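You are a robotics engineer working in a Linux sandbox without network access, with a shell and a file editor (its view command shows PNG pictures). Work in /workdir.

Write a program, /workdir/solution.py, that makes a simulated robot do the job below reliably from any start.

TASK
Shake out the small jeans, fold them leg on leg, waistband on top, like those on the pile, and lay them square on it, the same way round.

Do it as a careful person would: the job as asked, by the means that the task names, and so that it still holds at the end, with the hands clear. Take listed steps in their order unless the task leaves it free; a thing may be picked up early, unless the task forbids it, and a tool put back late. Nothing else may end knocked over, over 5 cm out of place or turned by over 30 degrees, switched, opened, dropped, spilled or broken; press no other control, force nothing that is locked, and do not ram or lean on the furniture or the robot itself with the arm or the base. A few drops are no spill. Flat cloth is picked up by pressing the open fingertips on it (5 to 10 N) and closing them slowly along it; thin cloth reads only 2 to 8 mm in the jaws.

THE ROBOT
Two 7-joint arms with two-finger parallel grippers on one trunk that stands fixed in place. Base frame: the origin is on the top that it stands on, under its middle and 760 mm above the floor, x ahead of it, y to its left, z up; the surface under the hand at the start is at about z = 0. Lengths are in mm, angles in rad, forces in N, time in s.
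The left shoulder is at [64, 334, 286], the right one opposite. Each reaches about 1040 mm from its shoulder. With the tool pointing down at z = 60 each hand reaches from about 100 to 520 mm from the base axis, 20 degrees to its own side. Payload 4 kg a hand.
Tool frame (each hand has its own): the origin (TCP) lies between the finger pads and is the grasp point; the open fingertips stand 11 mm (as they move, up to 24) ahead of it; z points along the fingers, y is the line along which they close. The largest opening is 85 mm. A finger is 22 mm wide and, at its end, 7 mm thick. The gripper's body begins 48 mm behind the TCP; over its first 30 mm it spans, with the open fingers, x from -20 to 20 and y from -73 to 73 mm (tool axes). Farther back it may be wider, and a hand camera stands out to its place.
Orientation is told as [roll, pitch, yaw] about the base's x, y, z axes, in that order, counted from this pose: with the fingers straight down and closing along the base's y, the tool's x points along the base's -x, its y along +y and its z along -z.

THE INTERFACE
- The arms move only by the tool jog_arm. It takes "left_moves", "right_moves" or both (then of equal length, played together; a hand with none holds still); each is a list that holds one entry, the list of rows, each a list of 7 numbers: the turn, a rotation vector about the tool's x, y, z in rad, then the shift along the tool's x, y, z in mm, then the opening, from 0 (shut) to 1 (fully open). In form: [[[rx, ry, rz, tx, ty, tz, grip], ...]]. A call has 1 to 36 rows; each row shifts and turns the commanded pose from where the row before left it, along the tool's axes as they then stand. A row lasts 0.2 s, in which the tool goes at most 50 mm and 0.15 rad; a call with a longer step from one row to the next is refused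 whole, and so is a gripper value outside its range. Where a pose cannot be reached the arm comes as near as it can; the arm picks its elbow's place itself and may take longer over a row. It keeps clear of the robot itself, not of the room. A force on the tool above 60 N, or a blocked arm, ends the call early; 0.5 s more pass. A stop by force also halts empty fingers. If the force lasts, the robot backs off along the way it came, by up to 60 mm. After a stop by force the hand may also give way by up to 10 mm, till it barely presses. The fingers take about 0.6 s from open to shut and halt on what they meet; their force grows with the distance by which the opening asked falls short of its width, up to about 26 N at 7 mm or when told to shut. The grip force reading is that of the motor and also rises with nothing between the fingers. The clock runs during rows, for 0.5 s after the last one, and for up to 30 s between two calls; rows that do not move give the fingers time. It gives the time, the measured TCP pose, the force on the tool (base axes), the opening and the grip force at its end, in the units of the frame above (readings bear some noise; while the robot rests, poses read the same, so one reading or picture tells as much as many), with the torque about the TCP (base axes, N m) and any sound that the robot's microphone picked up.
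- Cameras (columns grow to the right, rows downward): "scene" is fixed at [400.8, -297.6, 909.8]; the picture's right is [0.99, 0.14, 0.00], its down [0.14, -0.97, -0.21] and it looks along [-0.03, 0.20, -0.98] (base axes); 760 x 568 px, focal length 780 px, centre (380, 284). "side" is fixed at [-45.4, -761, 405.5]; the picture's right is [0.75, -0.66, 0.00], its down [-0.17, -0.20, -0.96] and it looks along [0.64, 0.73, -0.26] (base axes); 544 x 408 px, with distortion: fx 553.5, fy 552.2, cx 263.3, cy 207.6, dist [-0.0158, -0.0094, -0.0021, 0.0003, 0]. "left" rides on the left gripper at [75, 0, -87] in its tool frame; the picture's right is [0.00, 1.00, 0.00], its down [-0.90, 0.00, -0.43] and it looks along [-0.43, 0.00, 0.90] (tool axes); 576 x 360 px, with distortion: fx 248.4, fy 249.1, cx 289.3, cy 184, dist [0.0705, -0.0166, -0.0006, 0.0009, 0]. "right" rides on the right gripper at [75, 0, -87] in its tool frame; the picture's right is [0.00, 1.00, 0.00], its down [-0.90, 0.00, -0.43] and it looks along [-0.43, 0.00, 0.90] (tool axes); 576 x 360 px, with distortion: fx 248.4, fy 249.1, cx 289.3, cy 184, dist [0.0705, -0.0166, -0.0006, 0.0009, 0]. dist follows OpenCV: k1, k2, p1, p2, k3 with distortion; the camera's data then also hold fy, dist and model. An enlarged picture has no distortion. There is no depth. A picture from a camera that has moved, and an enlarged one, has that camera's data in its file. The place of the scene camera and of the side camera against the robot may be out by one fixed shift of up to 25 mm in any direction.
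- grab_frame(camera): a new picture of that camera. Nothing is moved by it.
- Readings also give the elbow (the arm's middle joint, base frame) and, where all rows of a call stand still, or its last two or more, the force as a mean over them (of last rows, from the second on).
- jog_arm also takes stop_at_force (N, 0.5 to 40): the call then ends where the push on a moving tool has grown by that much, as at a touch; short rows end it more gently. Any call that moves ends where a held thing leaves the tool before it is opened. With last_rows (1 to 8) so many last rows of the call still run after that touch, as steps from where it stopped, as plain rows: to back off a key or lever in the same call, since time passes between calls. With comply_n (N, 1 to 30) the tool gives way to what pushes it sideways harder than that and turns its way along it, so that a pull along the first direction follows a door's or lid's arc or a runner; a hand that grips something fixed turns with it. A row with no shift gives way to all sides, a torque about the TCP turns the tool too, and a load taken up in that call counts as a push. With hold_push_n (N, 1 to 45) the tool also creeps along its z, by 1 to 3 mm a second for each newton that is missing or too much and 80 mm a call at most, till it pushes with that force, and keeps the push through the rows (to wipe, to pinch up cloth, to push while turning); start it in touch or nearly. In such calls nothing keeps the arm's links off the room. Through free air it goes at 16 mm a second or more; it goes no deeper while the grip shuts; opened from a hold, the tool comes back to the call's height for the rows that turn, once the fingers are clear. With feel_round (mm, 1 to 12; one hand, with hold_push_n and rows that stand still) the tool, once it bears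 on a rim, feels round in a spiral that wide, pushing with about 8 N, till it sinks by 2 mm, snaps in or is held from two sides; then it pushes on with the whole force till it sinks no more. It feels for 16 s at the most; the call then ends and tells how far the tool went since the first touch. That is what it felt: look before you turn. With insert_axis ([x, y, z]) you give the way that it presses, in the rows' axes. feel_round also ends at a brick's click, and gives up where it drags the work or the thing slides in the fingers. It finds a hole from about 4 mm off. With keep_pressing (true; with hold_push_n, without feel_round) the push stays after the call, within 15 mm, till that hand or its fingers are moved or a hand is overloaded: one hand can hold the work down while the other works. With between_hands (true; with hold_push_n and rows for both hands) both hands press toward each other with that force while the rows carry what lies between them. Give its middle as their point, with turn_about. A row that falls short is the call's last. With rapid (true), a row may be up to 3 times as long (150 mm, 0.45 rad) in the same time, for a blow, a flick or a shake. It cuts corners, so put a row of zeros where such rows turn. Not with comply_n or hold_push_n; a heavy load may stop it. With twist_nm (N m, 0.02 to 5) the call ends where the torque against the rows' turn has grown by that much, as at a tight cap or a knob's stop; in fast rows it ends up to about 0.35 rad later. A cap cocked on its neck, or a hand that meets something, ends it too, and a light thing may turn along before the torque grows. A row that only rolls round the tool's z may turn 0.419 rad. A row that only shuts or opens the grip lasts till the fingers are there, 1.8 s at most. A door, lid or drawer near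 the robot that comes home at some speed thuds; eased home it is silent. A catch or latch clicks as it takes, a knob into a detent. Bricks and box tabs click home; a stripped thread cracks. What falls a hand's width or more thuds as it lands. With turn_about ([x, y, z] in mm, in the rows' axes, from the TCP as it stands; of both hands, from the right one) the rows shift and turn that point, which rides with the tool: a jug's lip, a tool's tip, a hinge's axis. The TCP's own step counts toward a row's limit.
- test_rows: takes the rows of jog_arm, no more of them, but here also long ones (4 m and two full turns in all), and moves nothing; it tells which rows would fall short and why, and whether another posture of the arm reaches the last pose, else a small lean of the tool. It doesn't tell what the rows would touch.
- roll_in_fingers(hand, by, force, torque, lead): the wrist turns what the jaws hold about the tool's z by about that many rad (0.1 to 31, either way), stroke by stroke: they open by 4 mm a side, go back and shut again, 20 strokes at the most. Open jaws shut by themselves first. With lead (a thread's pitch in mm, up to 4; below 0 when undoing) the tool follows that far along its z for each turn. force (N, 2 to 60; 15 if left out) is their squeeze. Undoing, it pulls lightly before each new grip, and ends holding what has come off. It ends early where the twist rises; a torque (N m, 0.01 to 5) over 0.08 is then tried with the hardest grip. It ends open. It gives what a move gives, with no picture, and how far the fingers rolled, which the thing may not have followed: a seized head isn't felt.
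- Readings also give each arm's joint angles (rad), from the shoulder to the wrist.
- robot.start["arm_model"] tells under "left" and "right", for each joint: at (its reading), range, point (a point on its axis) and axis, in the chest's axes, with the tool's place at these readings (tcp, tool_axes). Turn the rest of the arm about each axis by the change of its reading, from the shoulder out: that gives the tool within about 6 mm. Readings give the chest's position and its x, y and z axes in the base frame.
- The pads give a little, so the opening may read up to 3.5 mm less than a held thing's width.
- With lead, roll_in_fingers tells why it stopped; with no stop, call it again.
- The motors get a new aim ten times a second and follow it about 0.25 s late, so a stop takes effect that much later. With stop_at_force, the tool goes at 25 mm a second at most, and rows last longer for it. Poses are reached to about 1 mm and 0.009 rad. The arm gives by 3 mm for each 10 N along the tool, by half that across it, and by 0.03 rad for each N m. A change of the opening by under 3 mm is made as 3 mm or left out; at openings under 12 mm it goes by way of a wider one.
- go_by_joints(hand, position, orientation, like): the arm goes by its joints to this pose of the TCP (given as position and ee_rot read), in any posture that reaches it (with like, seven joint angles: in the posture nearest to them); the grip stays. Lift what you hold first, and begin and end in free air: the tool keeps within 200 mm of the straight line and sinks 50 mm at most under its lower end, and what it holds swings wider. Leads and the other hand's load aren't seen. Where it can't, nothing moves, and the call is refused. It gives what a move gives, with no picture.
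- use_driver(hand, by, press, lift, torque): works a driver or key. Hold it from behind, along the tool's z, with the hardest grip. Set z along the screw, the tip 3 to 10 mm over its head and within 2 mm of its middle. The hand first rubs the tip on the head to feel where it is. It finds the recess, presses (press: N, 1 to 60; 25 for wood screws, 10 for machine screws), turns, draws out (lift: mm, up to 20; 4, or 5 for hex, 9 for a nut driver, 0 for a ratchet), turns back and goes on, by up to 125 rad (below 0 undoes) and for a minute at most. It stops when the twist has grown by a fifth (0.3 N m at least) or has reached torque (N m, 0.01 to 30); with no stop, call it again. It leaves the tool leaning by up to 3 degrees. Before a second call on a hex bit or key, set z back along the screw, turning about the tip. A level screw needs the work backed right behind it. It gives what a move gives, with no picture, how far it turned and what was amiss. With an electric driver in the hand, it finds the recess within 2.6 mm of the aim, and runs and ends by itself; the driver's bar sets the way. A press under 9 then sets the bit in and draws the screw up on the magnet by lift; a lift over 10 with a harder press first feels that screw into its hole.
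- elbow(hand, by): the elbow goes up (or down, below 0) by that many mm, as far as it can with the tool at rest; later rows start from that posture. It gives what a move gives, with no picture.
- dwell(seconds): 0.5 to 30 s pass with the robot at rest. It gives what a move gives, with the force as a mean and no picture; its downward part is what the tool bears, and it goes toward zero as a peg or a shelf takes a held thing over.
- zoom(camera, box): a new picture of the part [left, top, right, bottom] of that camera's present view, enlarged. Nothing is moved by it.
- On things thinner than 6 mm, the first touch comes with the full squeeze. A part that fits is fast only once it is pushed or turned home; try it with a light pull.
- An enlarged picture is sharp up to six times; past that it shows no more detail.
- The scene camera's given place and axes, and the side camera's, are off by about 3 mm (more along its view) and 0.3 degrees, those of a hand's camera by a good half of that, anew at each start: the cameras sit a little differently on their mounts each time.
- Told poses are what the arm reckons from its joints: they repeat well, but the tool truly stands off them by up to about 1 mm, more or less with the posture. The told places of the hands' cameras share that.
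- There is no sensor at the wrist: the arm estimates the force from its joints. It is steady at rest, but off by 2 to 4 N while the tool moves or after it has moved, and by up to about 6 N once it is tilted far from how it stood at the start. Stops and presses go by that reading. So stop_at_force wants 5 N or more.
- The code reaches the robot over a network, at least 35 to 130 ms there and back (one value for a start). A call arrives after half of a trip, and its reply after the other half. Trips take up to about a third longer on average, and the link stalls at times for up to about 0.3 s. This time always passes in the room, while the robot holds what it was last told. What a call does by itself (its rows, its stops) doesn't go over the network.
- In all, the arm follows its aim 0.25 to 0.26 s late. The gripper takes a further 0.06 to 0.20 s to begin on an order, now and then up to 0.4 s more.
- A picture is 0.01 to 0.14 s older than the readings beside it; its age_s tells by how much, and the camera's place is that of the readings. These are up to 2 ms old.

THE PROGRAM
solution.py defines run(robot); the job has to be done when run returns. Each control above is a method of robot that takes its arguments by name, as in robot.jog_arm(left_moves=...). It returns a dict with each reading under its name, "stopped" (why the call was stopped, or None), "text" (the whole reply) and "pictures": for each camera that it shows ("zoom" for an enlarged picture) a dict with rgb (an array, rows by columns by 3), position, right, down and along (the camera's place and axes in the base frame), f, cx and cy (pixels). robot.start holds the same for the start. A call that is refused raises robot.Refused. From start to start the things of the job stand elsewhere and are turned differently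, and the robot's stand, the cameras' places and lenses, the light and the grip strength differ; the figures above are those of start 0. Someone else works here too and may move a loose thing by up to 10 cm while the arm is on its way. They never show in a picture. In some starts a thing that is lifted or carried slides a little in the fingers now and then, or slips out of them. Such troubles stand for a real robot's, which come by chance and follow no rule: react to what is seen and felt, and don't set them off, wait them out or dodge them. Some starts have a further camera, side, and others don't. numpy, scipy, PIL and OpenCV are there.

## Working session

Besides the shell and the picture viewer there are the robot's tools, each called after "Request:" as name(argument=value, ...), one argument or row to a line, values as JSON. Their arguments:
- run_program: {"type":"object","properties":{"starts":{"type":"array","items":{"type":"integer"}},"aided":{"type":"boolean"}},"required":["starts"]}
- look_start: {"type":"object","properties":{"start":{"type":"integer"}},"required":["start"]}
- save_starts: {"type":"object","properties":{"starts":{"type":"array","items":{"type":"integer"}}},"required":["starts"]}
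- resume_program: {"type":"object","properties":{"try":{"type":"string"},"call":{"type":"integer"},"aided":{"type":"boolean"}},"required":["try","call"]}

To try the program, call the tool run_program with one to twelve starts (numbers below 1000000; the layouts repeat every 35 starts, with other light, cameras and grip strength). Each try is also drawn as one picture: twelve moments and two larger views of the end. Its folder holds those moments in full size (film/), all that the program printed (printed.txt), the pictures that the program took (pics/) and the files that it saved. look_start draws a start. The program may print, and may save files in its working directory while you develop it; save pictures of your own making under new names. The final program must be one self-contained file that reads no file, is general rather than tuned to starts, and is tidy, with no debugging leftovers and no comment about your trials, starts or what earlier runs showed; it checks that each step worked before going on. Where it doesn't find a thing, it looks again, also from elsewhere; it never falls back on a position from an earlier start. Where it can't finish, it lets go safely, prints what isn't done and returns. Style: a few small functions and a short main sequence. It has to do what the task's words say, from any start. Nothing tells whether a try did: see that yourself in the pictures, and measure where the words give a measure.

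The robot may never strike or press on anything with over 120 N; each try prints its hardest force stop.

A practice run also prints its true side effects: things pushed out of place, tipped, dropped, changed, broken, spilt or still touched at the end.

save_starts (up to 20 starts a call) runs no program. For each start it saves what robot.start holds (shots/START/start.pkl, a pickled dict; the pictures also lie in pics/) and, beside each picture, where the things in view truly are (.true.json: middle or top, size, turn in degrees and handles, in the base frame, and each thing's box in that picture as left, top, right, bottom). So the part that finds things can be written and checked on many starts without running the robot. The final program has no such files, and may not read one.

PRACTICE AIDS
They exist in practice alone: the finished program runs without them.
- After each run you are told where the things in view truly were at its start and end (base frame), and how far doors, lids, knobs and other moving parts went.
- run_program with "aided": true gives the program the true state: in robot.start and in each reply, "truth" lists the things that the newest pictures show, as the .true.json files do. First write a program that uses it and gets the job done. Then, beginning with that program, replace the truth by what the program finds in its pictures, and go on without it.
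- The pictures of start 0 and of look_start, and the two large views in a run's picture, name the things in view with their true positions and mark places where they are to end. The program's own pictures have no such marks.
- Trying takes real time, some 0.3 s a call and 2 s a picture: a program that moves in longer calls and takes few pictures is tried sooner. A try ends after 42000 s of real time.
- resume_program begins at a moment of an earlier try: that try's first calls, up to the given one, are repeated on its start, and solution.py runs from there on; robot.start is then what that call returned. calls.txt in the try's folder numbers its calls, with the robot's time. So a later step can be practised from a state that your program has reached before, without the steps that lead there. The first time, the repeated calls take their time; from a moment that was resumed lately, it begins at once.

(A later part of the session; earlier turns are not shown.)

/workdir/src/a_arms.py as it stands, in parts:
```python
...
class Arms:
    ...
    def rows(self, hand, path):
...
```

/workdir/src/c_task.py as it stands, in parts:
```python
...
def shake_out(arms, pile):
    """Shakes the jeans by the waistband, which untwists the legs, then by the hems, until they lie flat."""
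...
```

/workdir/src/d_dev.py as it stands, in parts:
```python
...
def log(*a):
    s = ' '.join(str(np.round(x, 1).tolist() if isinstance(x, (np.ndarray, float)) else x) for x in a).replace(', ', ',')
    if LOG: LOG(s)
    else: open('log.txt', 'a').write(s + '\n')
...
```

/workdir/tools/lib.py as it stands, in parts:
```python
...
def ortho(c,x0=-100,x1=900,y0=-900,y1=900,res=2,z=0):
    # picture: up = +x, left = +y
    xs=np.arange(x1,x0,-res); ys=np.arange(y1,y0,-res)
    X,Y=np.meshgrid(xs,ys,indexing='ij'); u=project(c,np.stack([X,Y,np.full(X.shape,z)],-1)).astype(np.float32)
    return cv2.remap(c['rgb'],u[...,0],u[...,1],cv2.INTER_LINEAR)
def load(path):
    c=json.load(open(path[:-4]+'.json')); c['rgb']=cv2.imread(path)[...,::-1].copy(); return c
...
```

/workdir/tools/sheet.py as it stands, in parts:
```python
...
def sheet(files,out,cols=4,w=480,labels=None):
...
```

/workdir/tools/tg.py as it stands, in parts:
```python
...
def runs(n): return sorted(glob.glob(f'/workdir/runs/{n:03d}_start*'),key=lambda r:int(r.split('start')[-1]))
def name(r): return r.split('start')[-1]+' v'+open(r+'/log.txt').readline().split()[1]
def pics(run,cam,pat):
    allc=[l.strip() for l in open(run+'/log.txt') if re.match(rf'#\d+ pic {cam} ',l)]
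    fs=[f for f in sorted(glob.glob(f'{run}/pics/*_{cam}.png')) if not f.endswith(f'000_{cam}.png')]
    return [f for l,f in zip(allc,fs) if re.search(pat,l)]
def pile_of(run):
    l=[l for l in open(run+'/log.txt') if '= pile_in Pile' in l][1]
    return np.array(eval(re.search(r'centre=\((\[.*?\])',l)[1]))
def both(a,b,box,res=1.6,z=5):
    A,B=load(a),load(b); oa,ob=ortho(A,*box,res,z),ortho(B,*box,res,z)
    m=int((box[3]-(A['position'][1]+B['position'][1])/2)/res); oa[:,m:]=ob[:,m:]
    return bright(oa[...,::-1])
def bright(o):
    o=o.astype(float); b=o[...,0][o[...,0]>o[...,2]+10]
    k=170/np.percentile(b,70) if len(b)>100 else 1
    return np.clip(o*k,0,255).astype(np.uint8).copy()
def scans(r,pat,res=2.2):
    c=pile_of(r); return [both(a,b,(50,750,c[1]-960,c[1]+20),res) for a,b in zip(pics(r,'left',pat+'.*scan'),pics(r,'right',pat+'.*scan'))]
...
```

Request:
run_program(
  starts=[140,141,142,143,144,148,152,153,155,161,167,172],
  aided=true,
)

```text
start 140: the program ran to its end; ended at 402 s after 184 calls; force stops 0; side effects: none; picture: runs/013_start140/film.png
truly, at the start (base frame, mm): small blue jeans middle [517.0, -310.0, 27.0], its own corners (two of the hem, then the upper outer ends) [[517.0, -466.0, 19.0], [577.0, -370.0, 24.0], [595.0, -243.0, 10.0], [518.0, -332.0, 6.0]], the middle of its top edge [516.0, -269.0, 2.0], 26% lying open; folded small jeans middle [325.0, 164.0, 40.0], turned 91.0 degrees; folded small jeans middle [332.0, 168.0, 13.0], turned 89.0 degrees
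truly, at the end (base frame, mm): small blue jeans middle [419.0, -354.0, 19.0], its own corners (two of the hem, then the upper outer ends) [[411.0, -157.0, 2.0], [398.0, -230.0, 6.0], [465.0, -556.0, 11.0], [412.0, -534.0, 31.0]], the middle of its top edge [528.0, -509.0, 36.0], 29% lying open
Pinching again: the fingers have not caught all layers
Pinching again: the fingers have not caught all layers
Pinching again: the fingers have not caught all layers
Starting again: the fingers do not catch both legs
time up

start 141: the program ran to its end; ended at 398 s after 185 calls; force stops 0; side effects: none; picture: runs/013_start141/film.png
truly, at the start (base frame, mm): small blue jeans middle [641.0, -54.0, 27.0], its own corners (two of the hem, then the upper outer ends) [[632.0, -209.0, 19.0], [698.0, -117.0, 24.0], [723.0, 9.0, 10.0], [641.0, -76.0, 6.0]], the middle of its top edge [643.0, -12.0, 2.0], 26% lying open; folded small jeans middle [475.0, 414.0, 40.0], turned 91.0 degrees; folded small jeans middle [481.0, 418.0, 13.0], turned 89.0 degrees
truly, at the end (base frame, mm): small blue jeans middle [438.0, -107.0, 17.0], its own corners (two of the hem, then the upper outer ends) [[446.0, 156.0, 13.0], [410.0, 61.0, 41.0], [410.0, -386.0, 11.0], [331.0, -160.0, 5.0]], the middle of its top edge [345.0, -265.0, 2.0], 38% lying open; folded small jeans middle [475.0, 414.0, 40.0], turned 91.0 degrees
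Pinching again: the jeans slipped from a hand
The jeans lie on the pile and stick out by 18 mm.
Starting again: the jeans do not lie square
time up

start 142: the program ran to its end; ended at 315 s after 171 calls; force stops 0; side effects: none; picture: runs/013_start142/film.png
truly, at the start (base frame, mm): small blue jeans middle [599.0, 26.0, 27.0], its own corners (two of the hem, then the upper outer ends) [[600.0, -130.0, 19.0], [660.0, -33.0, 24.0], [676.0, 94.0, 10.0], [600.0, 4.0, 6.0]], the middle of its top edge [597.0, 67.0, 2.0], 26% lying open; folded small jeans middle [425.0, 464.0, 40.0], turned 91.0 degrees; folded small jeans middle [432.0, 468.0, 13.0], turned 89.0 degrees
truly, at the end (base frame, mm): small blue jeans middle [427.0, 446.0, 71.0], its own corners (two of the hem, then the upper outer ends) [[478.0, 474.0, 84.0], [484.0, 485.0, 74.0], [328.0, 502.0, 89.0], [347.0, 505.0, 103.0]], the middle of its top edge [325.0, 394.0, 105.0], 20% lying open; folded small jeans middle [425.0, 464.0, 40.0], turned 91.0 degrees
The jeans lie on the pile and stick out by 10 mm.
Starting again: the jeans do not lie square
time up

start 143: the program ran to its end; ended at 356 s after 173 calls; force stops 0; side effects: none; picture: runs/013_start143/film.png
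truly, at the start (base frame, mm): small blue jeans middle [449.0, -60.0, 27.0], its own corners (two of the hem, then the upper outer ends) [[464.0, -216.0, 19.0], [515.0, -113.0, 24.0], [519.0, 15.0, 10.0], [452.0, -82.0, 6.0]], the middle of its top edge [443.0, -19.0, 2.0], 26% lying open; folded small jeans middle [275.0, 414.0, 40.0], turned 91.0 degrees; folded small jeans middle [281.0, 418.0, 13.0], turned 89.0 degrees
truly, at the end (base frame, mm): small blue jeans middle [447.0, -117.0, 16.0], its own corners (two of the hem, then the upper outer ends) [[541.0, 98.0, 5.0], [409.0, 81.0, 4.0], [517.0, -195.0, 24.0], [457.0, -356.0, 22.0]], the middle of its top edge [436.0, -284.0, 67.0], 37% lying open; folded small jeans middle [275.0, 414.0, 40.0], turned 91.0 degrees
The jeans lie on the pile and stick out by 14 mm.
Starting again: the jeans do not lie square
time up

start 144: the program ran to its end; ended at 1022 s after 619 calls; force stops 0; side effects: none; picture: runs/013_start144/film.png
truly, at the start (base frame, mm): small blue jeans middle [485.0, -39.0, 27.0], its own corners (two of the hem, then the upper outer ends) [[498.0, -194.0, 19.0], [550.0, -92.0, 24.0], [556.0, 36.0, 10.0], [488.0, -60.0, 6.0]], the middle of its top edge [480.0, 3.0, 2.0], 26% lying open; folded small jeans middle [275.0, 364.0, 40.0], turned 91.0 degrees
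truly, at the end (base frame, mm): small blue jeans middle [322.0, 354.0, 74.0], its own corners (two of the hem, then the upper outer ends) [[335.0, 386.0, 85.0], [373.0, 380.0, 87.0], [187.0, 356.0, 73.0], [234.0, 411.0, 94.0]], the middle of its top edge [216.0, 289.0, 107.0], 19% lying open; folded small jeans middle [275.0, 364.0, 40.0], turned 91.0 degrees
The jeans lie on the pile and stick out by 18 mm.
Starting again: the jeans do not lie square
Starting again: the jeans are not in sight
Starting again: the jeans are not in sight
Starting again: the jeans are not in sight
Starting again: the jeans are not in sight
Starting again: the jeans are not in sight
Starting again: the jeans are not in sight
Starting again: the jeans are not in sight
Starting again: the jeans are not in sight
Starting again: the jeans are not in sight
Starting again: the jeans are not in sight
Starting again: the jeans are not in sight
Starting again: the jeans are not in sight
Not done: the jeans are not folded and stacked.

start 148: the program ran to its end; ended at 215 s after 75 calls; force stops 0; side effects: none; picture: runs/013_start148/film.png
truly, at the start (base frame, mm): small blue jeans middle [522.0, 4.0, 27.0], its own corners (two of the hem, then the upper outer ends) [[545.0, -150.0, 20.0], [591.0, -46.0, 24.0], [590.0, 82.0, 10.0], [527.0, -17.0, 6.0]], the middle of its top edge [515.0, 45.0, 2.0], 26% lying open; folded small jeans middle [325.0, 464.0, 40.0], turned 91.0 degrees; folded small jeans middle [331.0, 468.0, 13.0], turned 89.0 degrees
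truly, at the end (base frame, mm): small blue jeans middle [442.0, -53.0, 8.0], its own corners (two of the hem, then the upper outer ends) [[266.0, -365.0, 13.0], [502.0, -396.0, 14.0], [478.0, 238.0, 1.0], [387.0, 316.0, 16.0]], the middle of its top edge [507.0, 293.0, 15.0], 78% lying open
Shaking again: the jeans do not lie flat
time up

start 152: the program ran to its end; ended at 225 s after 90 calls; force stops 0; side effects: none; picture: runs/013_start152/film.png
truly, at the start (base frame, mm): small blue jeans middle [598.0, -413.0, 27.0], its own corners (two of the hem, then the upper outer ends) [[581.0, -567.0, 19.0], [652.0, -478.0, 24.0], [683.0, -354.0, 10.0], [597.0, -434.0, 6.0]], the middle of its top edge [602.0, -371.0, 2.0], 26% lying open; folded small jeans middle [425.0, 64.0, 40.0], turned 91.0 degrees; folded small jeans middle [432.0, 68.0, 13.0], turned 89.0 degrees
truly, at the end (base frame, mm): small blue jeans middle [428.0, -303.0, 22.0], its own corners (two of the hem, then the upper outer ends) [[332.0, -148.0, 9.0], [388.0, -374.0, 46.0], [549.0, -235.0, 2.0], [491.0, -260.0, 2.0]], the middle of its top edge [507.0, -216.0, 6.0], 28% lying open
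Starting again: the legs do not lie side by side
time up

start 153: the program ran to its end; ended at 384 s after 174 calls; force stops 0; side effects: none; picture: runs/013_start153/film.png
truly, at the start (base frame, mm): small blue jeans middle [518.0, -37.0, 27.0], its own corners (two of the hem, then the upper outer ends) [[486.0, -190.0, 19.0], [565.0, -108.0, 24.0], [607.0, 13.0, 10.0], [514.0, -59.0, 6.0]], the middle of its top edge [525.0, 4.0, 2.0], 26% lying open; folded small jeans middle [325.0, 414.0, 40.0], turned 91.0 degrees; folded small jeans middle [332.0, 418.0, 13.0], turned 89.0 degrees
truly, at the end (base frame, mm): small blue jeans middle [456.0, -85.0, 14.0], its own corners (two of the hem, then the upper outer ends) [[503.0, 113.0, 6.0], [572.0, 81.0, 13.0], [507.0, -121.0, 70.0], [469.0, -304.0, 43.0]], the middle of its top edge [463.0, -242.0, 34.0], 46% lying open; folded small jeans middle [325.0, 414.0, 40.0], turned 91.0 degrees
The jeans lie on the pile and stick out by 12 mm.
Starting again: the jeans do not lie square
time up

start 155: the program ran to its end; ended at 253 s after 110 calls; force stops 0; side effects: none; picture: runs/013_start155/film.png
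truly, at the start (base frame, mm): small blue jeans middle [448.0, -47.0, 27.0], its own corners (two of the hem, then the upper outer ends) [[433.0, -202.0, 19.0], [502.0, -112.0, 24.0], [532.0, 12.0, 10.0], [447.0, -69.0, 6.0]], the middle of its top edge [451.0, -6.0, 2.0], 26% lying open; folded small jeans middle [275.0, 414.0, 40.0], turned 91.0 degrees; folded small jeans middle [281.0, 418.0, 13.0], turned 89.0 degrees
truly, at the end (base frame, mm): small blue jeans middle [443.0, -119.0, 19.0], its own corners (two of the hem, then the upper outer ends) [[448.0, 2.0, 2.0], [431.0, 36.0, 5.0], [408.0, -159.0, 76.0], [351.0, -288.0, 32.0]], the middle of its top edge [333.0, -181.0, 4.0], 36% lying open; folded small jeans middle [275.0, 414.0, 40.0], turned 91.0 degrees
Shaking again: the jeans do not lie flat
Starting again: the waistband does not lie open
time up

start 161: the program ran to its end; ended at 402 s after 185 calls; force stops 0; side effects: none; picture: runs/013_start161/film.png
truly, at the start (base frame, mm): small blue jeans middle [454.0, -111.0, 27.0], its own corners (two of the hem, then the upper outer ends) [[493.0, -262.0, 19.0], [527.0, -154.0, 24.0], [512.0, -26.0, 10.0], [460.0, -132.0, 6.0]], the middle of its top edge [442.0, -71.0, 2.0], 26% lying open; folded small jeans middle [275.0, 314.0, 40.0], turned 91.0 degrees; folded small jeans middle [282.0, 318.0, 13.0], turned 89.0 degrees
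truly, at the end (base frame, mm): small blue jeans middle [428.0, -210.0, 13.0], its own corners (two of the hem, then the upper outer ends) [[423.0, 92.0, 8.0], [387.0, 37.0, 8.0], [349.0, -434.0, 1.0], [332.0, -389.0, 9.0]], the middle of its top edge [425.0, -466.0, 39.0], 38% lying open; folded small jeans middle [275.0, 314.0, 40.0], turned 91.0 degrees
The jeans lie on the pile and stick out by 10 mm.
Starting again: the jeans do not lie square
time up

start 167: the program ran to its end; ended at 384 s after 180 calls; force stops 0; side effects: none; picture: runs/013_start167/film.png
truly, at the start (base frame, mm): small blue jeans middle [422.0, -30.0, 27.0], its own corners (two of the hem, then the upper outer ends) [[428.0, -186.0, 19.0], [485.0, -87.0, 24.0], [497.0, 41.0, 10.0], [424.0, -52.0, 6.0]], the middle of its top edge [419.0, 12.0, 2.0], 26% lying open; folded small jeans middle [275.0, 414.0, 40.0], turned 91.0 degrees; folded small jeans middle [281.0, 418.0, 13.0], turned 89.0 degrees
truly, at the end (base frame, mm): small blue jeans middle [425.0, -116.0, 15.0], its own corners (two of the hem, then the upper outer ends) [[518.0, 57.0, 7.0], [371.0, 73.0, 5.0], [493.0, -131.0, 27.0], [455.0, -278.0, 70.0]], the middle of its top edge [501.0, -256.0, 38.0], 41% lying open; folded small jeans middle [275.0, 414.0, 40.0], turned 91.0 degrees
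The jeans lie on the pile and stick out by 22 mm.
Starting again: the jeans do not lie square
time up

start 172: the program ran to its end; ended at 367 s after 176 calls; force stops 0; side effects: none; picture: runs/013_start172/film.png
truly, at the start (base frame, mm): small blue jeans middle [606.0, -66.0, 27.0], its own corners (two of the hem, then the upper outer ends) [[640.0, -219.0, 19.0], [678.0, -111.0, 24.0], [667.0, 16.0, 10.0], [612.0, -87.0, 6.0]], the middle of its top edge [596.0, -26.0, 2.0], 26% lying open; folded small jeans middle [425.0, 364.0, 40.0], turned 91.0 degrees; folded small jeans middle [431.0, 368.0, 13.0], turned 89.0 degrees
truly, at the end (base frame, mm): small blue jeans middle [422.0, -131.0, 19.0], its own corners (two of the hem, then the upper outer ends) [[426.0, -261.0, 2.0], [363.0, 135.0, 2.0], [414.0, -121.0, 2.0], [405.0, -133.0, 3.0]], the middle of its top edge [501.0, -90.0, 35.0], 37% lying open; folded small jeans middle [425.0, 364.0, 40.0], turned 91.0 degrees
The jeans lie on the pile and stick out by 252 mm.
Starting again: the jeans do not lie square
time up
```

```bash
cd /workdir; for r in runs/013_*; do echo "$r $(head -1 $r/log.txt)"; grep -E '^   (flat|strip|overhang)' $r/log.txt | cut -c1-75 | uniq -w 12; grep -E '^#' $r/log.txt | grep -o '\[[0-9.]*/[0-9]*\]' | tail -1; done
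cat > /tmp/s1.py <<'E'
import sys; sys.path.insert(0,'/workdir/tools')
from tg import *
N=int(sys.argv[1]); M=int(sys.argv[2]); ims=[];lab=[]
def vv(r): return open(r+'/log.txt').readline().split()[1]
for r in sorted(runs(N),key=lambda r:int(vv(r))%M):
    for p in ('find_waist','find_hems',r'shake_out\.','find_strip'):
        S=scans(r,p if p[0]=='f' else r' shake_out(?=\.scan)',2.0)
        o=S[0] if S else np.zeros((350,490,3),np.uint8)
        ims.append(o[20:330]); lab.append(name(r)+f' k{int(vv(r))%M} '+p)
sheet(ims[:24],'/workdir/viz/a.png',4,480,lab[:24]); sheet(ims[24:],'/workdir/viz/b.png',4,480,lab[24:])
E
python3 /tmp/s1.py 13 3
```

```text
runs/013_start140 variant 8 {'HEM_GRIP': (44,16,True,26,32),'HEM_FOLD': (26,90),'LAST': (60,38,70)}
   flat 730.5 [265.6,304.4,323.2,288.0,261.2,247.4,238.0] 86.0
   strip 191.6 720.6 [[-73.8,-80.7,-91.8,-97.3,-104.4,-97.5,-82.6,-77.7,-76
   strip 195.7 708.6 [[-74.7,-87.8,-97.1,-106.0,-105.1,-92.7,-81.9,-77.1,-7
   strip 191.8 700.1 [[-73.9,-88.8,-99.9,-105.1,-106.3,-93.5,-84.7,-79.8,-7
[402.1/9389]
runs/013_start141 variant 3 {'HEM_GRIP': (50,35,False,0,50),'HEM_FOLD': (20,85),'LAST': (60,43,45)}
   flat 745.1 [276.8,329.2,351.6,291.2,266.4,258.4,243.0] 80.0
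   flat 746.6 [281.4,331.8,354.8,291.4,267.0,260.2,243.0] 78.0
   flat 743.6 [282.4,330.0,357.6,292.6,268.4,259.8,235.8] 78.0
   strip 194.7 725.6 [[-80.3,-95.3,-100.7,-109.6,-113.8,-103.1,-92.1,-85.4,
   overhang far right near left [4.0,18.0,12.0,4.0]
[397.4/9788]
runs/013_start142 variant 7 {'HEM_GRIP': (44,10,True,32,30),'HEM_FOLD': (26,90),'LAST': (60,38,70)}
   flat 727.0 [275.0,326.8,360.4,284.8,260.0,250.2,215.6] 90.0
   strip 195.1 722.1 [[-71.3,-79.3,-91.7,-99.6,-102.6,-94.5,-82.7,-76.8,-74
   overhang far right near left [10.0,10.0,-2.0,2.0]
[315.1/8065]
runs/013_start143 variant 6 {'HEM_GRIP': (50,35,False,0,50),'HEM_FOLD': (26,90),'LAST': (60,38,70)}
   flat 719.7 [271.8,326.4,353.8,286.4,261.4,246.8,222.4] 84.0
   strip 199.0 733.6 [[-68.4,-83.0,-93.7,-104.1,-109.5,-100.6,-86.9,-83.1,-
   overhang far right near left [4.0,4.0,14.0,0.0]
[355.9/9354]
runs/013_start144 variant 11 {'HEM_GRIP': (44,16,True,26,32),'HEM_FOLD': (20,85),'LAST': (60,38,70)}
   flat 746.4 [276.8,330.4,355.0,290.2,273.4,253.6,229.0] 80.0
   flat 747.6 [276.2,331.2,355.2,290.2,273.8,254.0,229.8] 80.0
   strip 202.3 742.6 [[-74.9,-88.1,-96.2,-107.4,-112.3,-107.4,-86.3,-89.5,-
   overhang far right near left [18.0,-0.0,-12.0,2.0]
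[1022.4/16032]
runs/013_start148 variant 5 {'HEM_GRIP': (44,16,True,26,32),'HEM_FOLD': (20,85),'LAST': (60,43,45)}
   flat 732.7 [190.0,238.6,269.0,274.4,257.8,243.8,202.2] 76.0
[214.7/5298]
runs/013_start152 variant 0 {'HEM_GRIP': (50,35,False,0,50),'HEM_FOLD': (26,90),'LAST': (60,43,45)}
[225.3/5350]
runs/013_start153 variant 9 {'HEM_GRIP': (50,35,False,0,50),'HEM_FOLD': (20,85),'LAST': (60,38,70)}
   flat 717.9 [268.8,324.8,356.6,288.8,262.6,245.2,212.6] 88.0
   strip 201.1 729.4 [[-67.9,-86.1,-96.4,-104.9,-110.9,-105.0,-85.0,-85.1,-
   overhang far right near left [2.0,2.0,12.0,2.0]
[383.3/9599]
runs/013_start155 variant 1 {'HEM_GRIP': (44,10,True,32,30),'HEM_FOLD': (26,90),'LAST': (60,43,45)}
   flat 688.3 [308.6,347.6,354.2,275.6,231.8,215.6,131.2] 76.0
[253.2/5982]
runs/013_start161 variant 4 {'HEM_GRIP': (44,10,True,32,30),'HEM_FOLD': (20,85),'LAST': (60,43,45)}
   flat 722.0 [272.6,315.6,337.6,286.0,260.2,245.6,233.6] 84.0
   strip 185.8 730.3 [[-73.0,-82.6,-96.1,-105.7,-111.0,-102.7,-88.2,-83.9,-
   overhang far right near left [6.0,2.0,10.0,0.0]
[401.6/9776]
runs/013_start167 variant 10 {'HEM_GRIP': (44,10,True,32,30),'HEM_FOLD': (20,85),'LAST': (60,38,70)}
   flat 741.4 [278.0,329.0,362.2,279.4,265.4,257.4,216.0] 82.0
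   flat 742.4 [280.2,331.0,363.4,279.6,266.6,257.6,216.6] 82.0
   strip 201.2 727.8 [[-75.9,-85.9,-102.9,-110.0,-118.3,-108.7,-88.9,-93.5,
   overhang far right near left [4.0,10.0,22.0,2.0]
[383.6/9513]
runs/013_start172 variant 2 {'HEM_GRIP': (44,16,True,26,32),'HEM_FOLD': (26,90),'LAST': (60,43,45)}
   flat 716.1 [274.2,327.6,358.8,284.2,261.2,247.8,189.6] 82.0
   flat 717.9 [274.2,327.6,358.4,283.8,261.6,246.8,189.2] 82.0
   strip 197.9 710.6 [[-76.8,-94.0,-112.0,-121.8,-122.5,-118.4,-113.7,-110.
   overhang far right near left [24.0,252.0,2.0,2.0]
[367.1/9360]
```

View /workdir/viz/a.png

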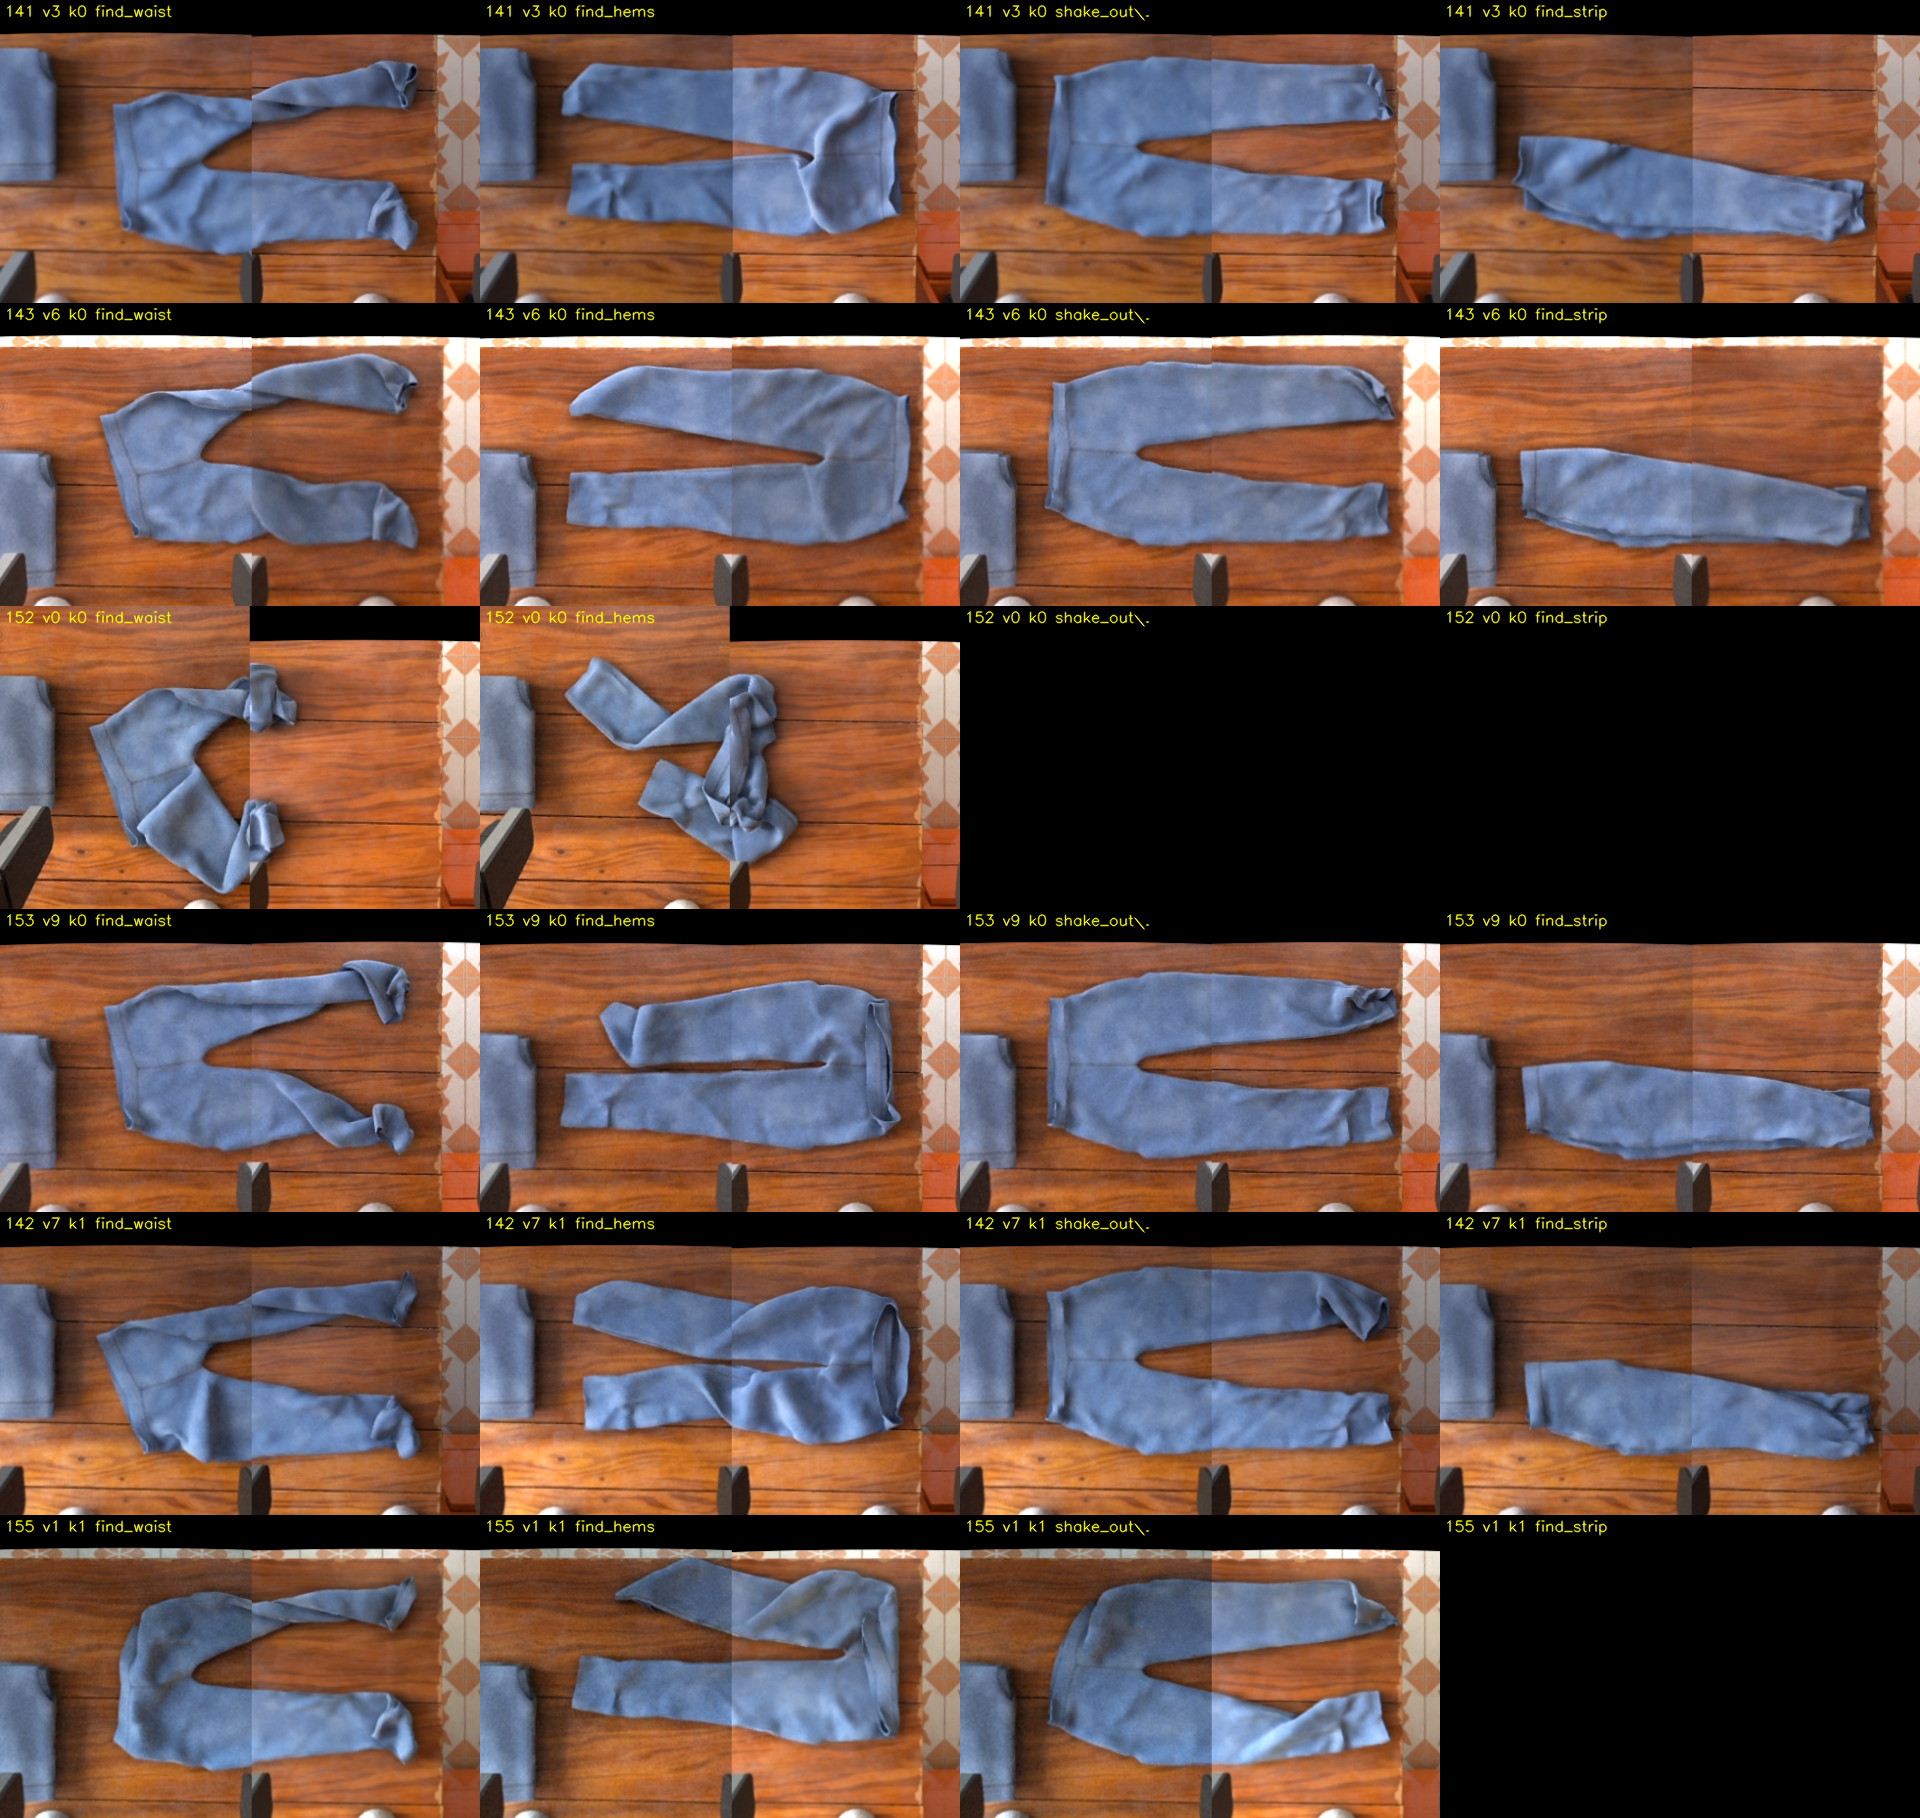

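View /workdir/viz/b.png

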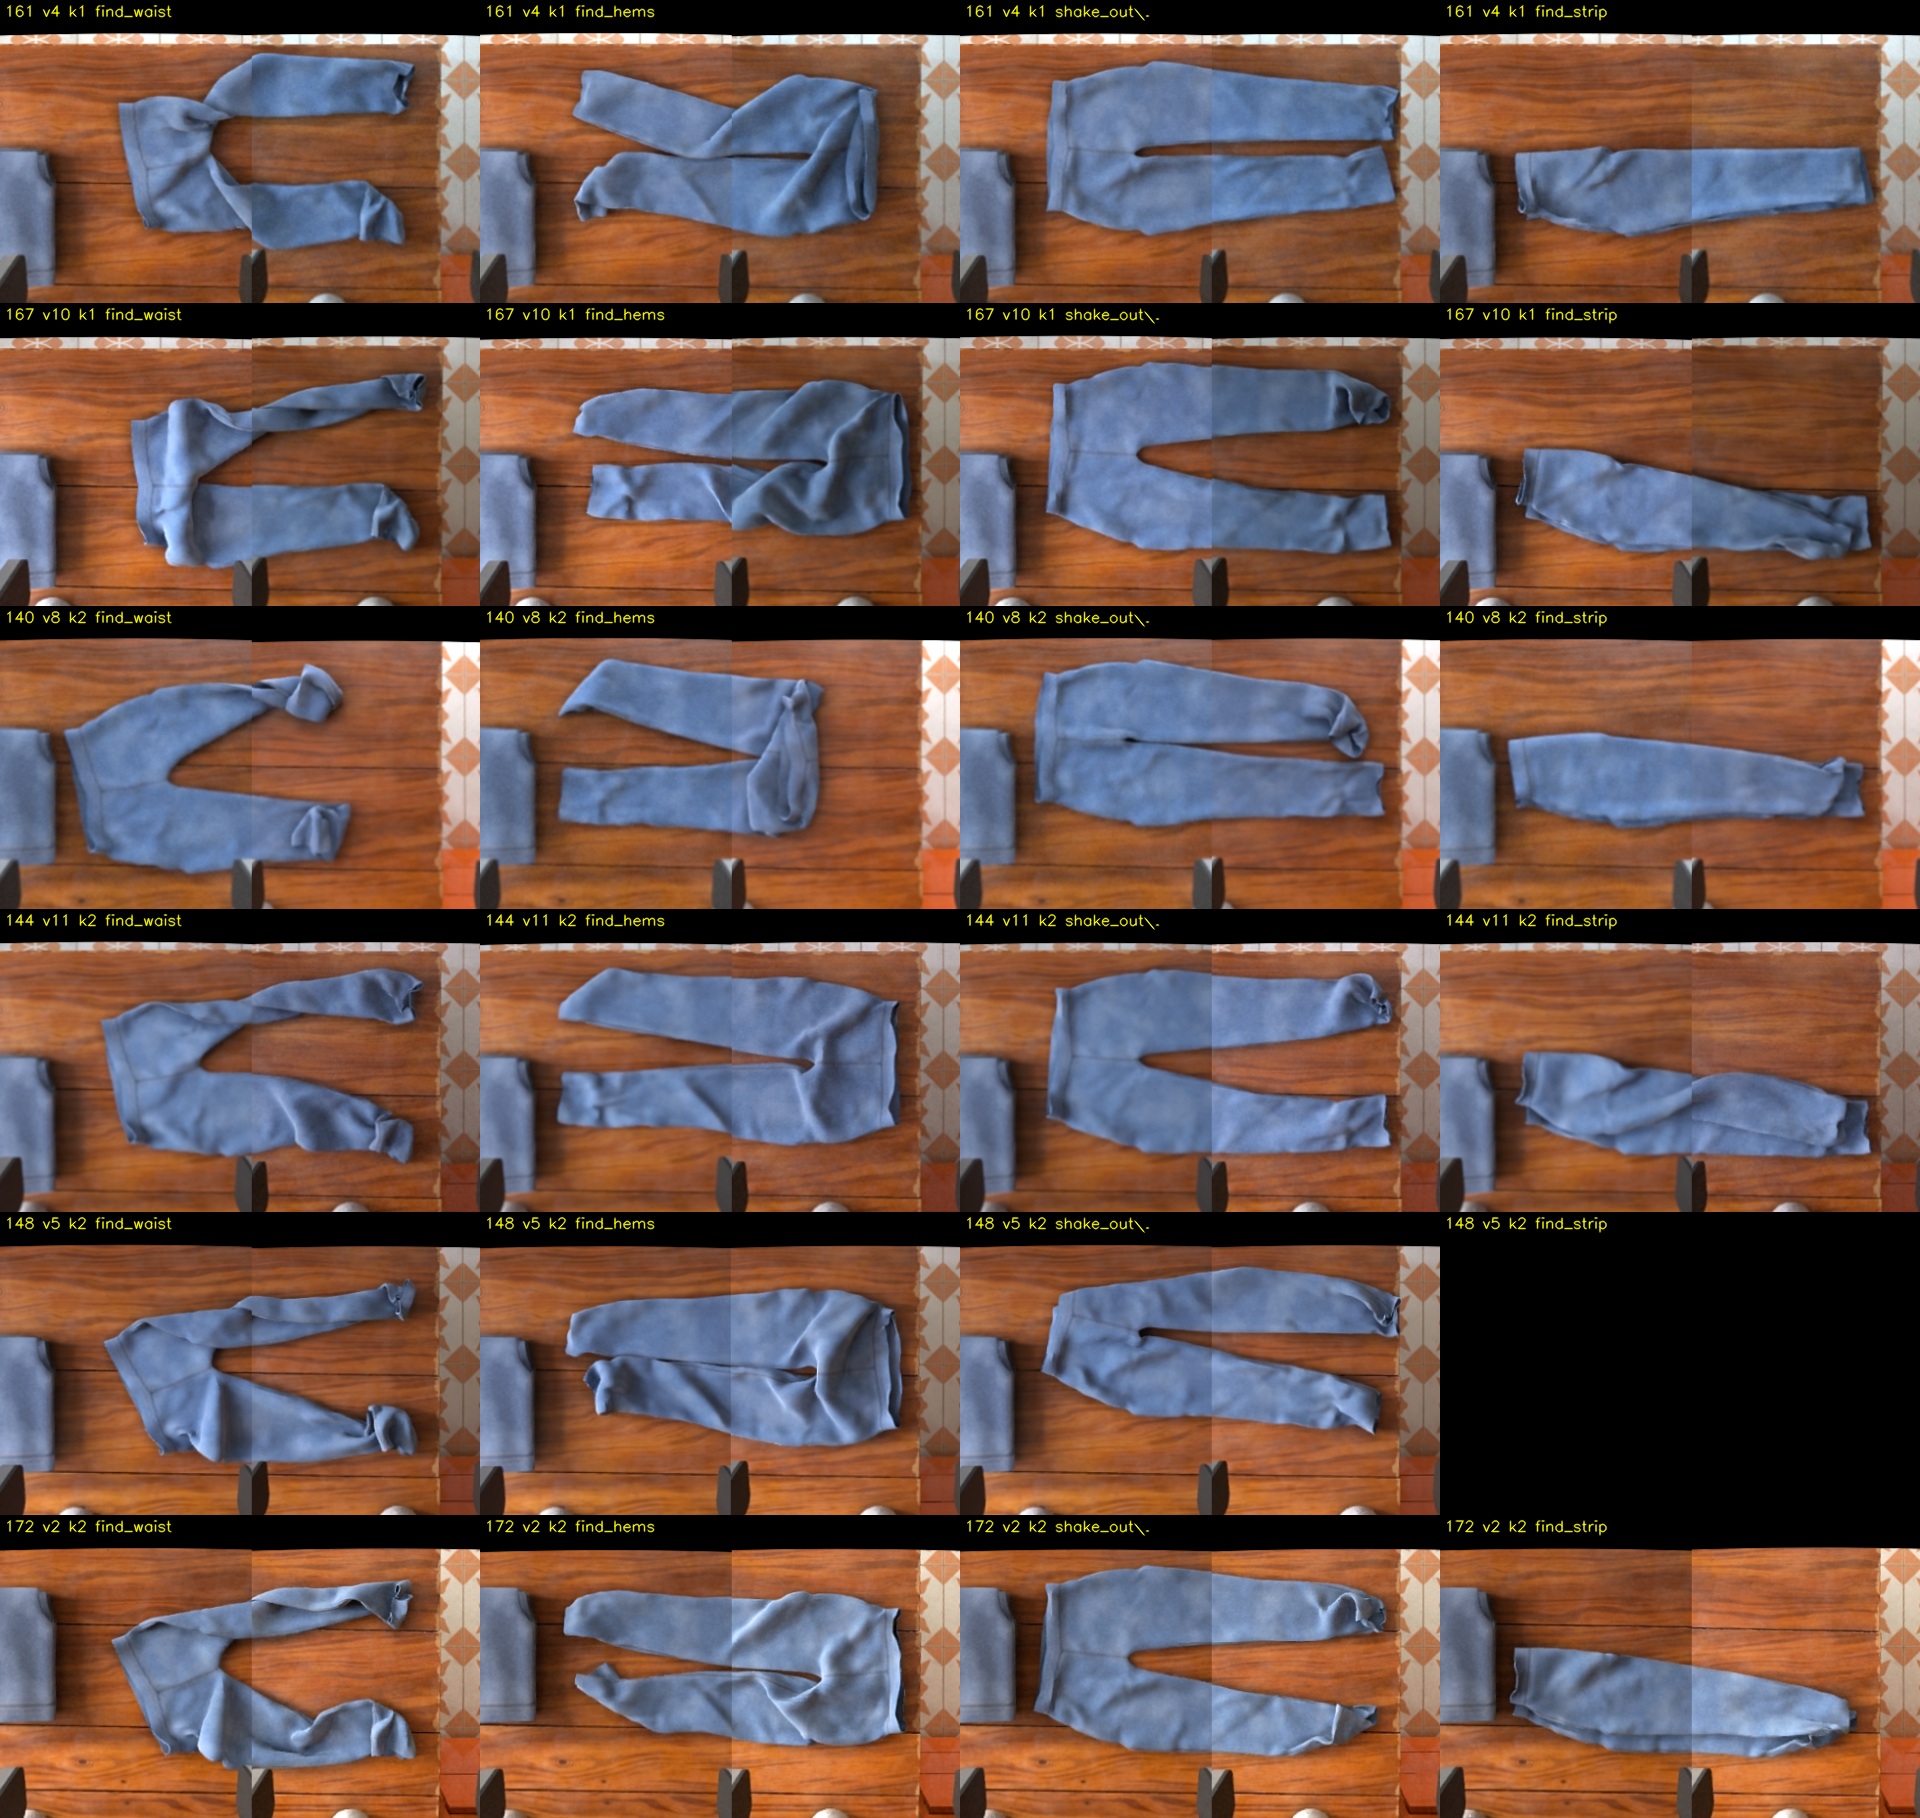

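```bash
cd /workdir; cat > /tmp/s5.py <<'E'
import sys; sys.path.insert(0,'/workdir/tools')
from tg import *
N=int(sys.argv[1]); rows=[]
def top(f,c,z,res=1.,R=(190,160)):
    o=bright(ortho(load(f),c[0]-R[0],c[0]+R[0],c[1]-R[1],c[1]+R[1],res,z)[...,::-1])
    P=lambda x,y:(int((R[1]-y)/res),int((R[0]-x)/res))
    cv2.rectangle(o,P(132,99.5),P(-132,-99.5),(0,255,255),1); return o
def crop(f,c,R=190,z=80):
    p=load(f); A=np.array([p['right'],p['down'],p['along']]); l=A@(np.array([c[0],c[1],z])-p['position'])
    if l[2]<0: return np.zeros((380,380,3),np.uint8)
    u,v,r=p['cx']+p['f']*l[0]/l[2],p['cy']+p['f']*l[1]/l[2],p['f']*R/l[2]
    M=np.array([[190/r,0,190-u*190/r],[0,190/r,190-v*190/r]]); return bright(cv2.warpAffine(cv2.imread(f),M,(380,380),flags=cv2.INTER_CUBIC))
for r in runs(N):
    f=pics(r,'left','overhang')
    if not f: continue
    c=pile_of(r); ims=[top(f[0],c,85),top(f[1],c,85)]
    for cam,pat,k in (('right','hems$',0),('right','pat$',0),('side','pat$',0),('side','post .*overhang',0)):
        g=pics(r,cam,pat); ims.append(crop(g[k],c) if g else np.zeros((380,380,3),np.uint8))
    row=np.hstack(ims); cv2.putText(row,name(r),(4,16),0,.55,(0,255,255),1); rows.append(row)
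cv2.imwrite('/workdir/viz/a.png',np.vstack(rows[:4]))
if rows[4:]: cv2.imwrite('/workdir/viz/b.png',np.vstack(rows[4:8]))
if rows[8:]: cv2.imwrite('/workdir/viz/c.png',np.vstack(rows[8:]))
E
python3 /tmp/s5.py 13; for n in 141 142 143 144 153 161 167; do echo $n; awk '/pic right hems/{p=1} /overhang far/{p=0} p' runs/013_start$n/log.txt | grep -E ' T |pic .* pat' | sed -E 's/.*(top_z.: [0-9]+).*(neck.*)/\1 \2/' | uniq | tr '\n' ' ' | sed -E 's/#[0-9]+ pic (side|right) pat/P/g'; echo; awk '/overhang far/{exit} / T /{t=$0} END{print t}' runs/013_start$n/log.txt; done
```

```text
141
top_z': 244 neck': [684,353,186]} top_z': 133 neck': [458,341,81]} P top_z': 132 neck': [454,334,93]} P top_z': 131 neck': [454,334,94]} P top_z': 132 neck': [453,334,95]} P top_z': 132 neck': [453,334,95]} top_z': 132 neck': [454,334,95]} 
    T {'centre': [462,390,72],'corners': [[337,450,75],[342,329,60],[587,300,68],[599,483,68]],'top_z': 132,'own_corners': [[499,429,77],[454,444,75],[440,406,124],[458,439,124]],'lies_open': 0.21,'neck': [454,334,95]}
142
top_z': 249 neck': [664,419,207]} top_z': 134 neck': [436,403,108]} P top_z': 123 neck': [334,395,121]} P P top_z': 121 neck': [325,394,105]} P top_z': 121 neck': [326,394,106]} 
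    T {'centre': [427,446,71],'corners': [[303,512,66],[301,384,69],[555,362,61],[563,534,75]],'top_z': 121,'own_corners': [[477,474,84],[484,485,74],[327,503,91],[353,499,113]],'lies_open': 0.2,'neck': [326,394,106]}
143
top_z': 267 neck': [537,375,222]} top_z': 150 neck': [296,337,145]} P top_z': 122 neck': [169,344,117]} P top_z': 119 neck': [168,344,115]} P top_z': 116 neck': [166,343,108]} P top_z': 117 neck': [166,343,109]} 
    T {'centre': [261,407,72],'corners': [[141,486,71],[147,342,73],[386,314,71],[393,501,70]],'top_z': 117,'own_corners': [[225,433,77],[289,433,78],[166,442,88],[187,462,102]],'lies_open': 0.21,'neck': [166,343,109]}
144
top_z': 243 neck': [544,312,218]} top_z': 148 neck': [294,283,145]} top_z': 148 neck': [294,283,144]} top_z': 148 neck': [294,283,145]} P top_z': 112 neck': [204,293,109]} P P P top_z': 108 neck': [205,293,108]} 
    T {'centre': [317,356,74],'corners': [[204,445,65],[194,275,81],[411,281,80],[418,455,71]],'top_z': 108,'own_corners': [[329,387,84],[367,381,87],[174,361,72],[223,410,96]],'lies_open': 0.19,'neck': [205,293,108]}
153
top_z': 257 neck': [577,369,229]} top_z': 141 neck': [341,356,140]} P top_z': 123 neck': [222,340,113]} P top_z': 123 neck': [221,341,112]} P top_z': 114 neck': [216,339,100]} P top_z': 115 neck': [216,339,100]} 
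    T {'centre': [312,404,71],'corners': [[197,491,70],[210,328,86],[439,315,71],[448,505,63]],'top_z': 115,'own_corners': [[248,405,76],[366,422,70],[215,441,87],[235,459,102]],'lies_open': 0.22,'neck': [216,339,100]}
161
top_z': 255 neck': [525,262,231]} top_z': 145 neck': [288,247,143]} P top_z': 120 neck': [187,225,114]} P P top_z': 117 neck': [184,224,106]} P top_z': 116 neck': [184,224,106]} 
    T {'centre': [269,303,72],'corners': [[151,393,65],[145,251,59],[391,218,72],[409,390,75]],'top_z': 116,'own_corners': [[219,335,75],[351,323,70],[170,329,90],[210,349,107]],'lies_open': 0.22,'neck': [184,224,106]}
167
top_z': 246 neck': [498,361,200]} top_z': 130 neck': [268,349,84]} P top_z': 132 neck': [164,331,111]} P P top_z': 121 neck': [154,330,105]} P top_z': 120 neck': [154,330,105]} top_z': 121 neck': [154,330,105]} 
    T {'centre': [248,397,71],'corners': [[131,452,63],[140,321,86],[383,311,65],[387,490,68]],'top_z': 121,'own_corners': [[178,397,83],[275,443,67],[131,421,97],[164,452,109]],'lies_open': 0.21,'neck': [154,330,105]}
```

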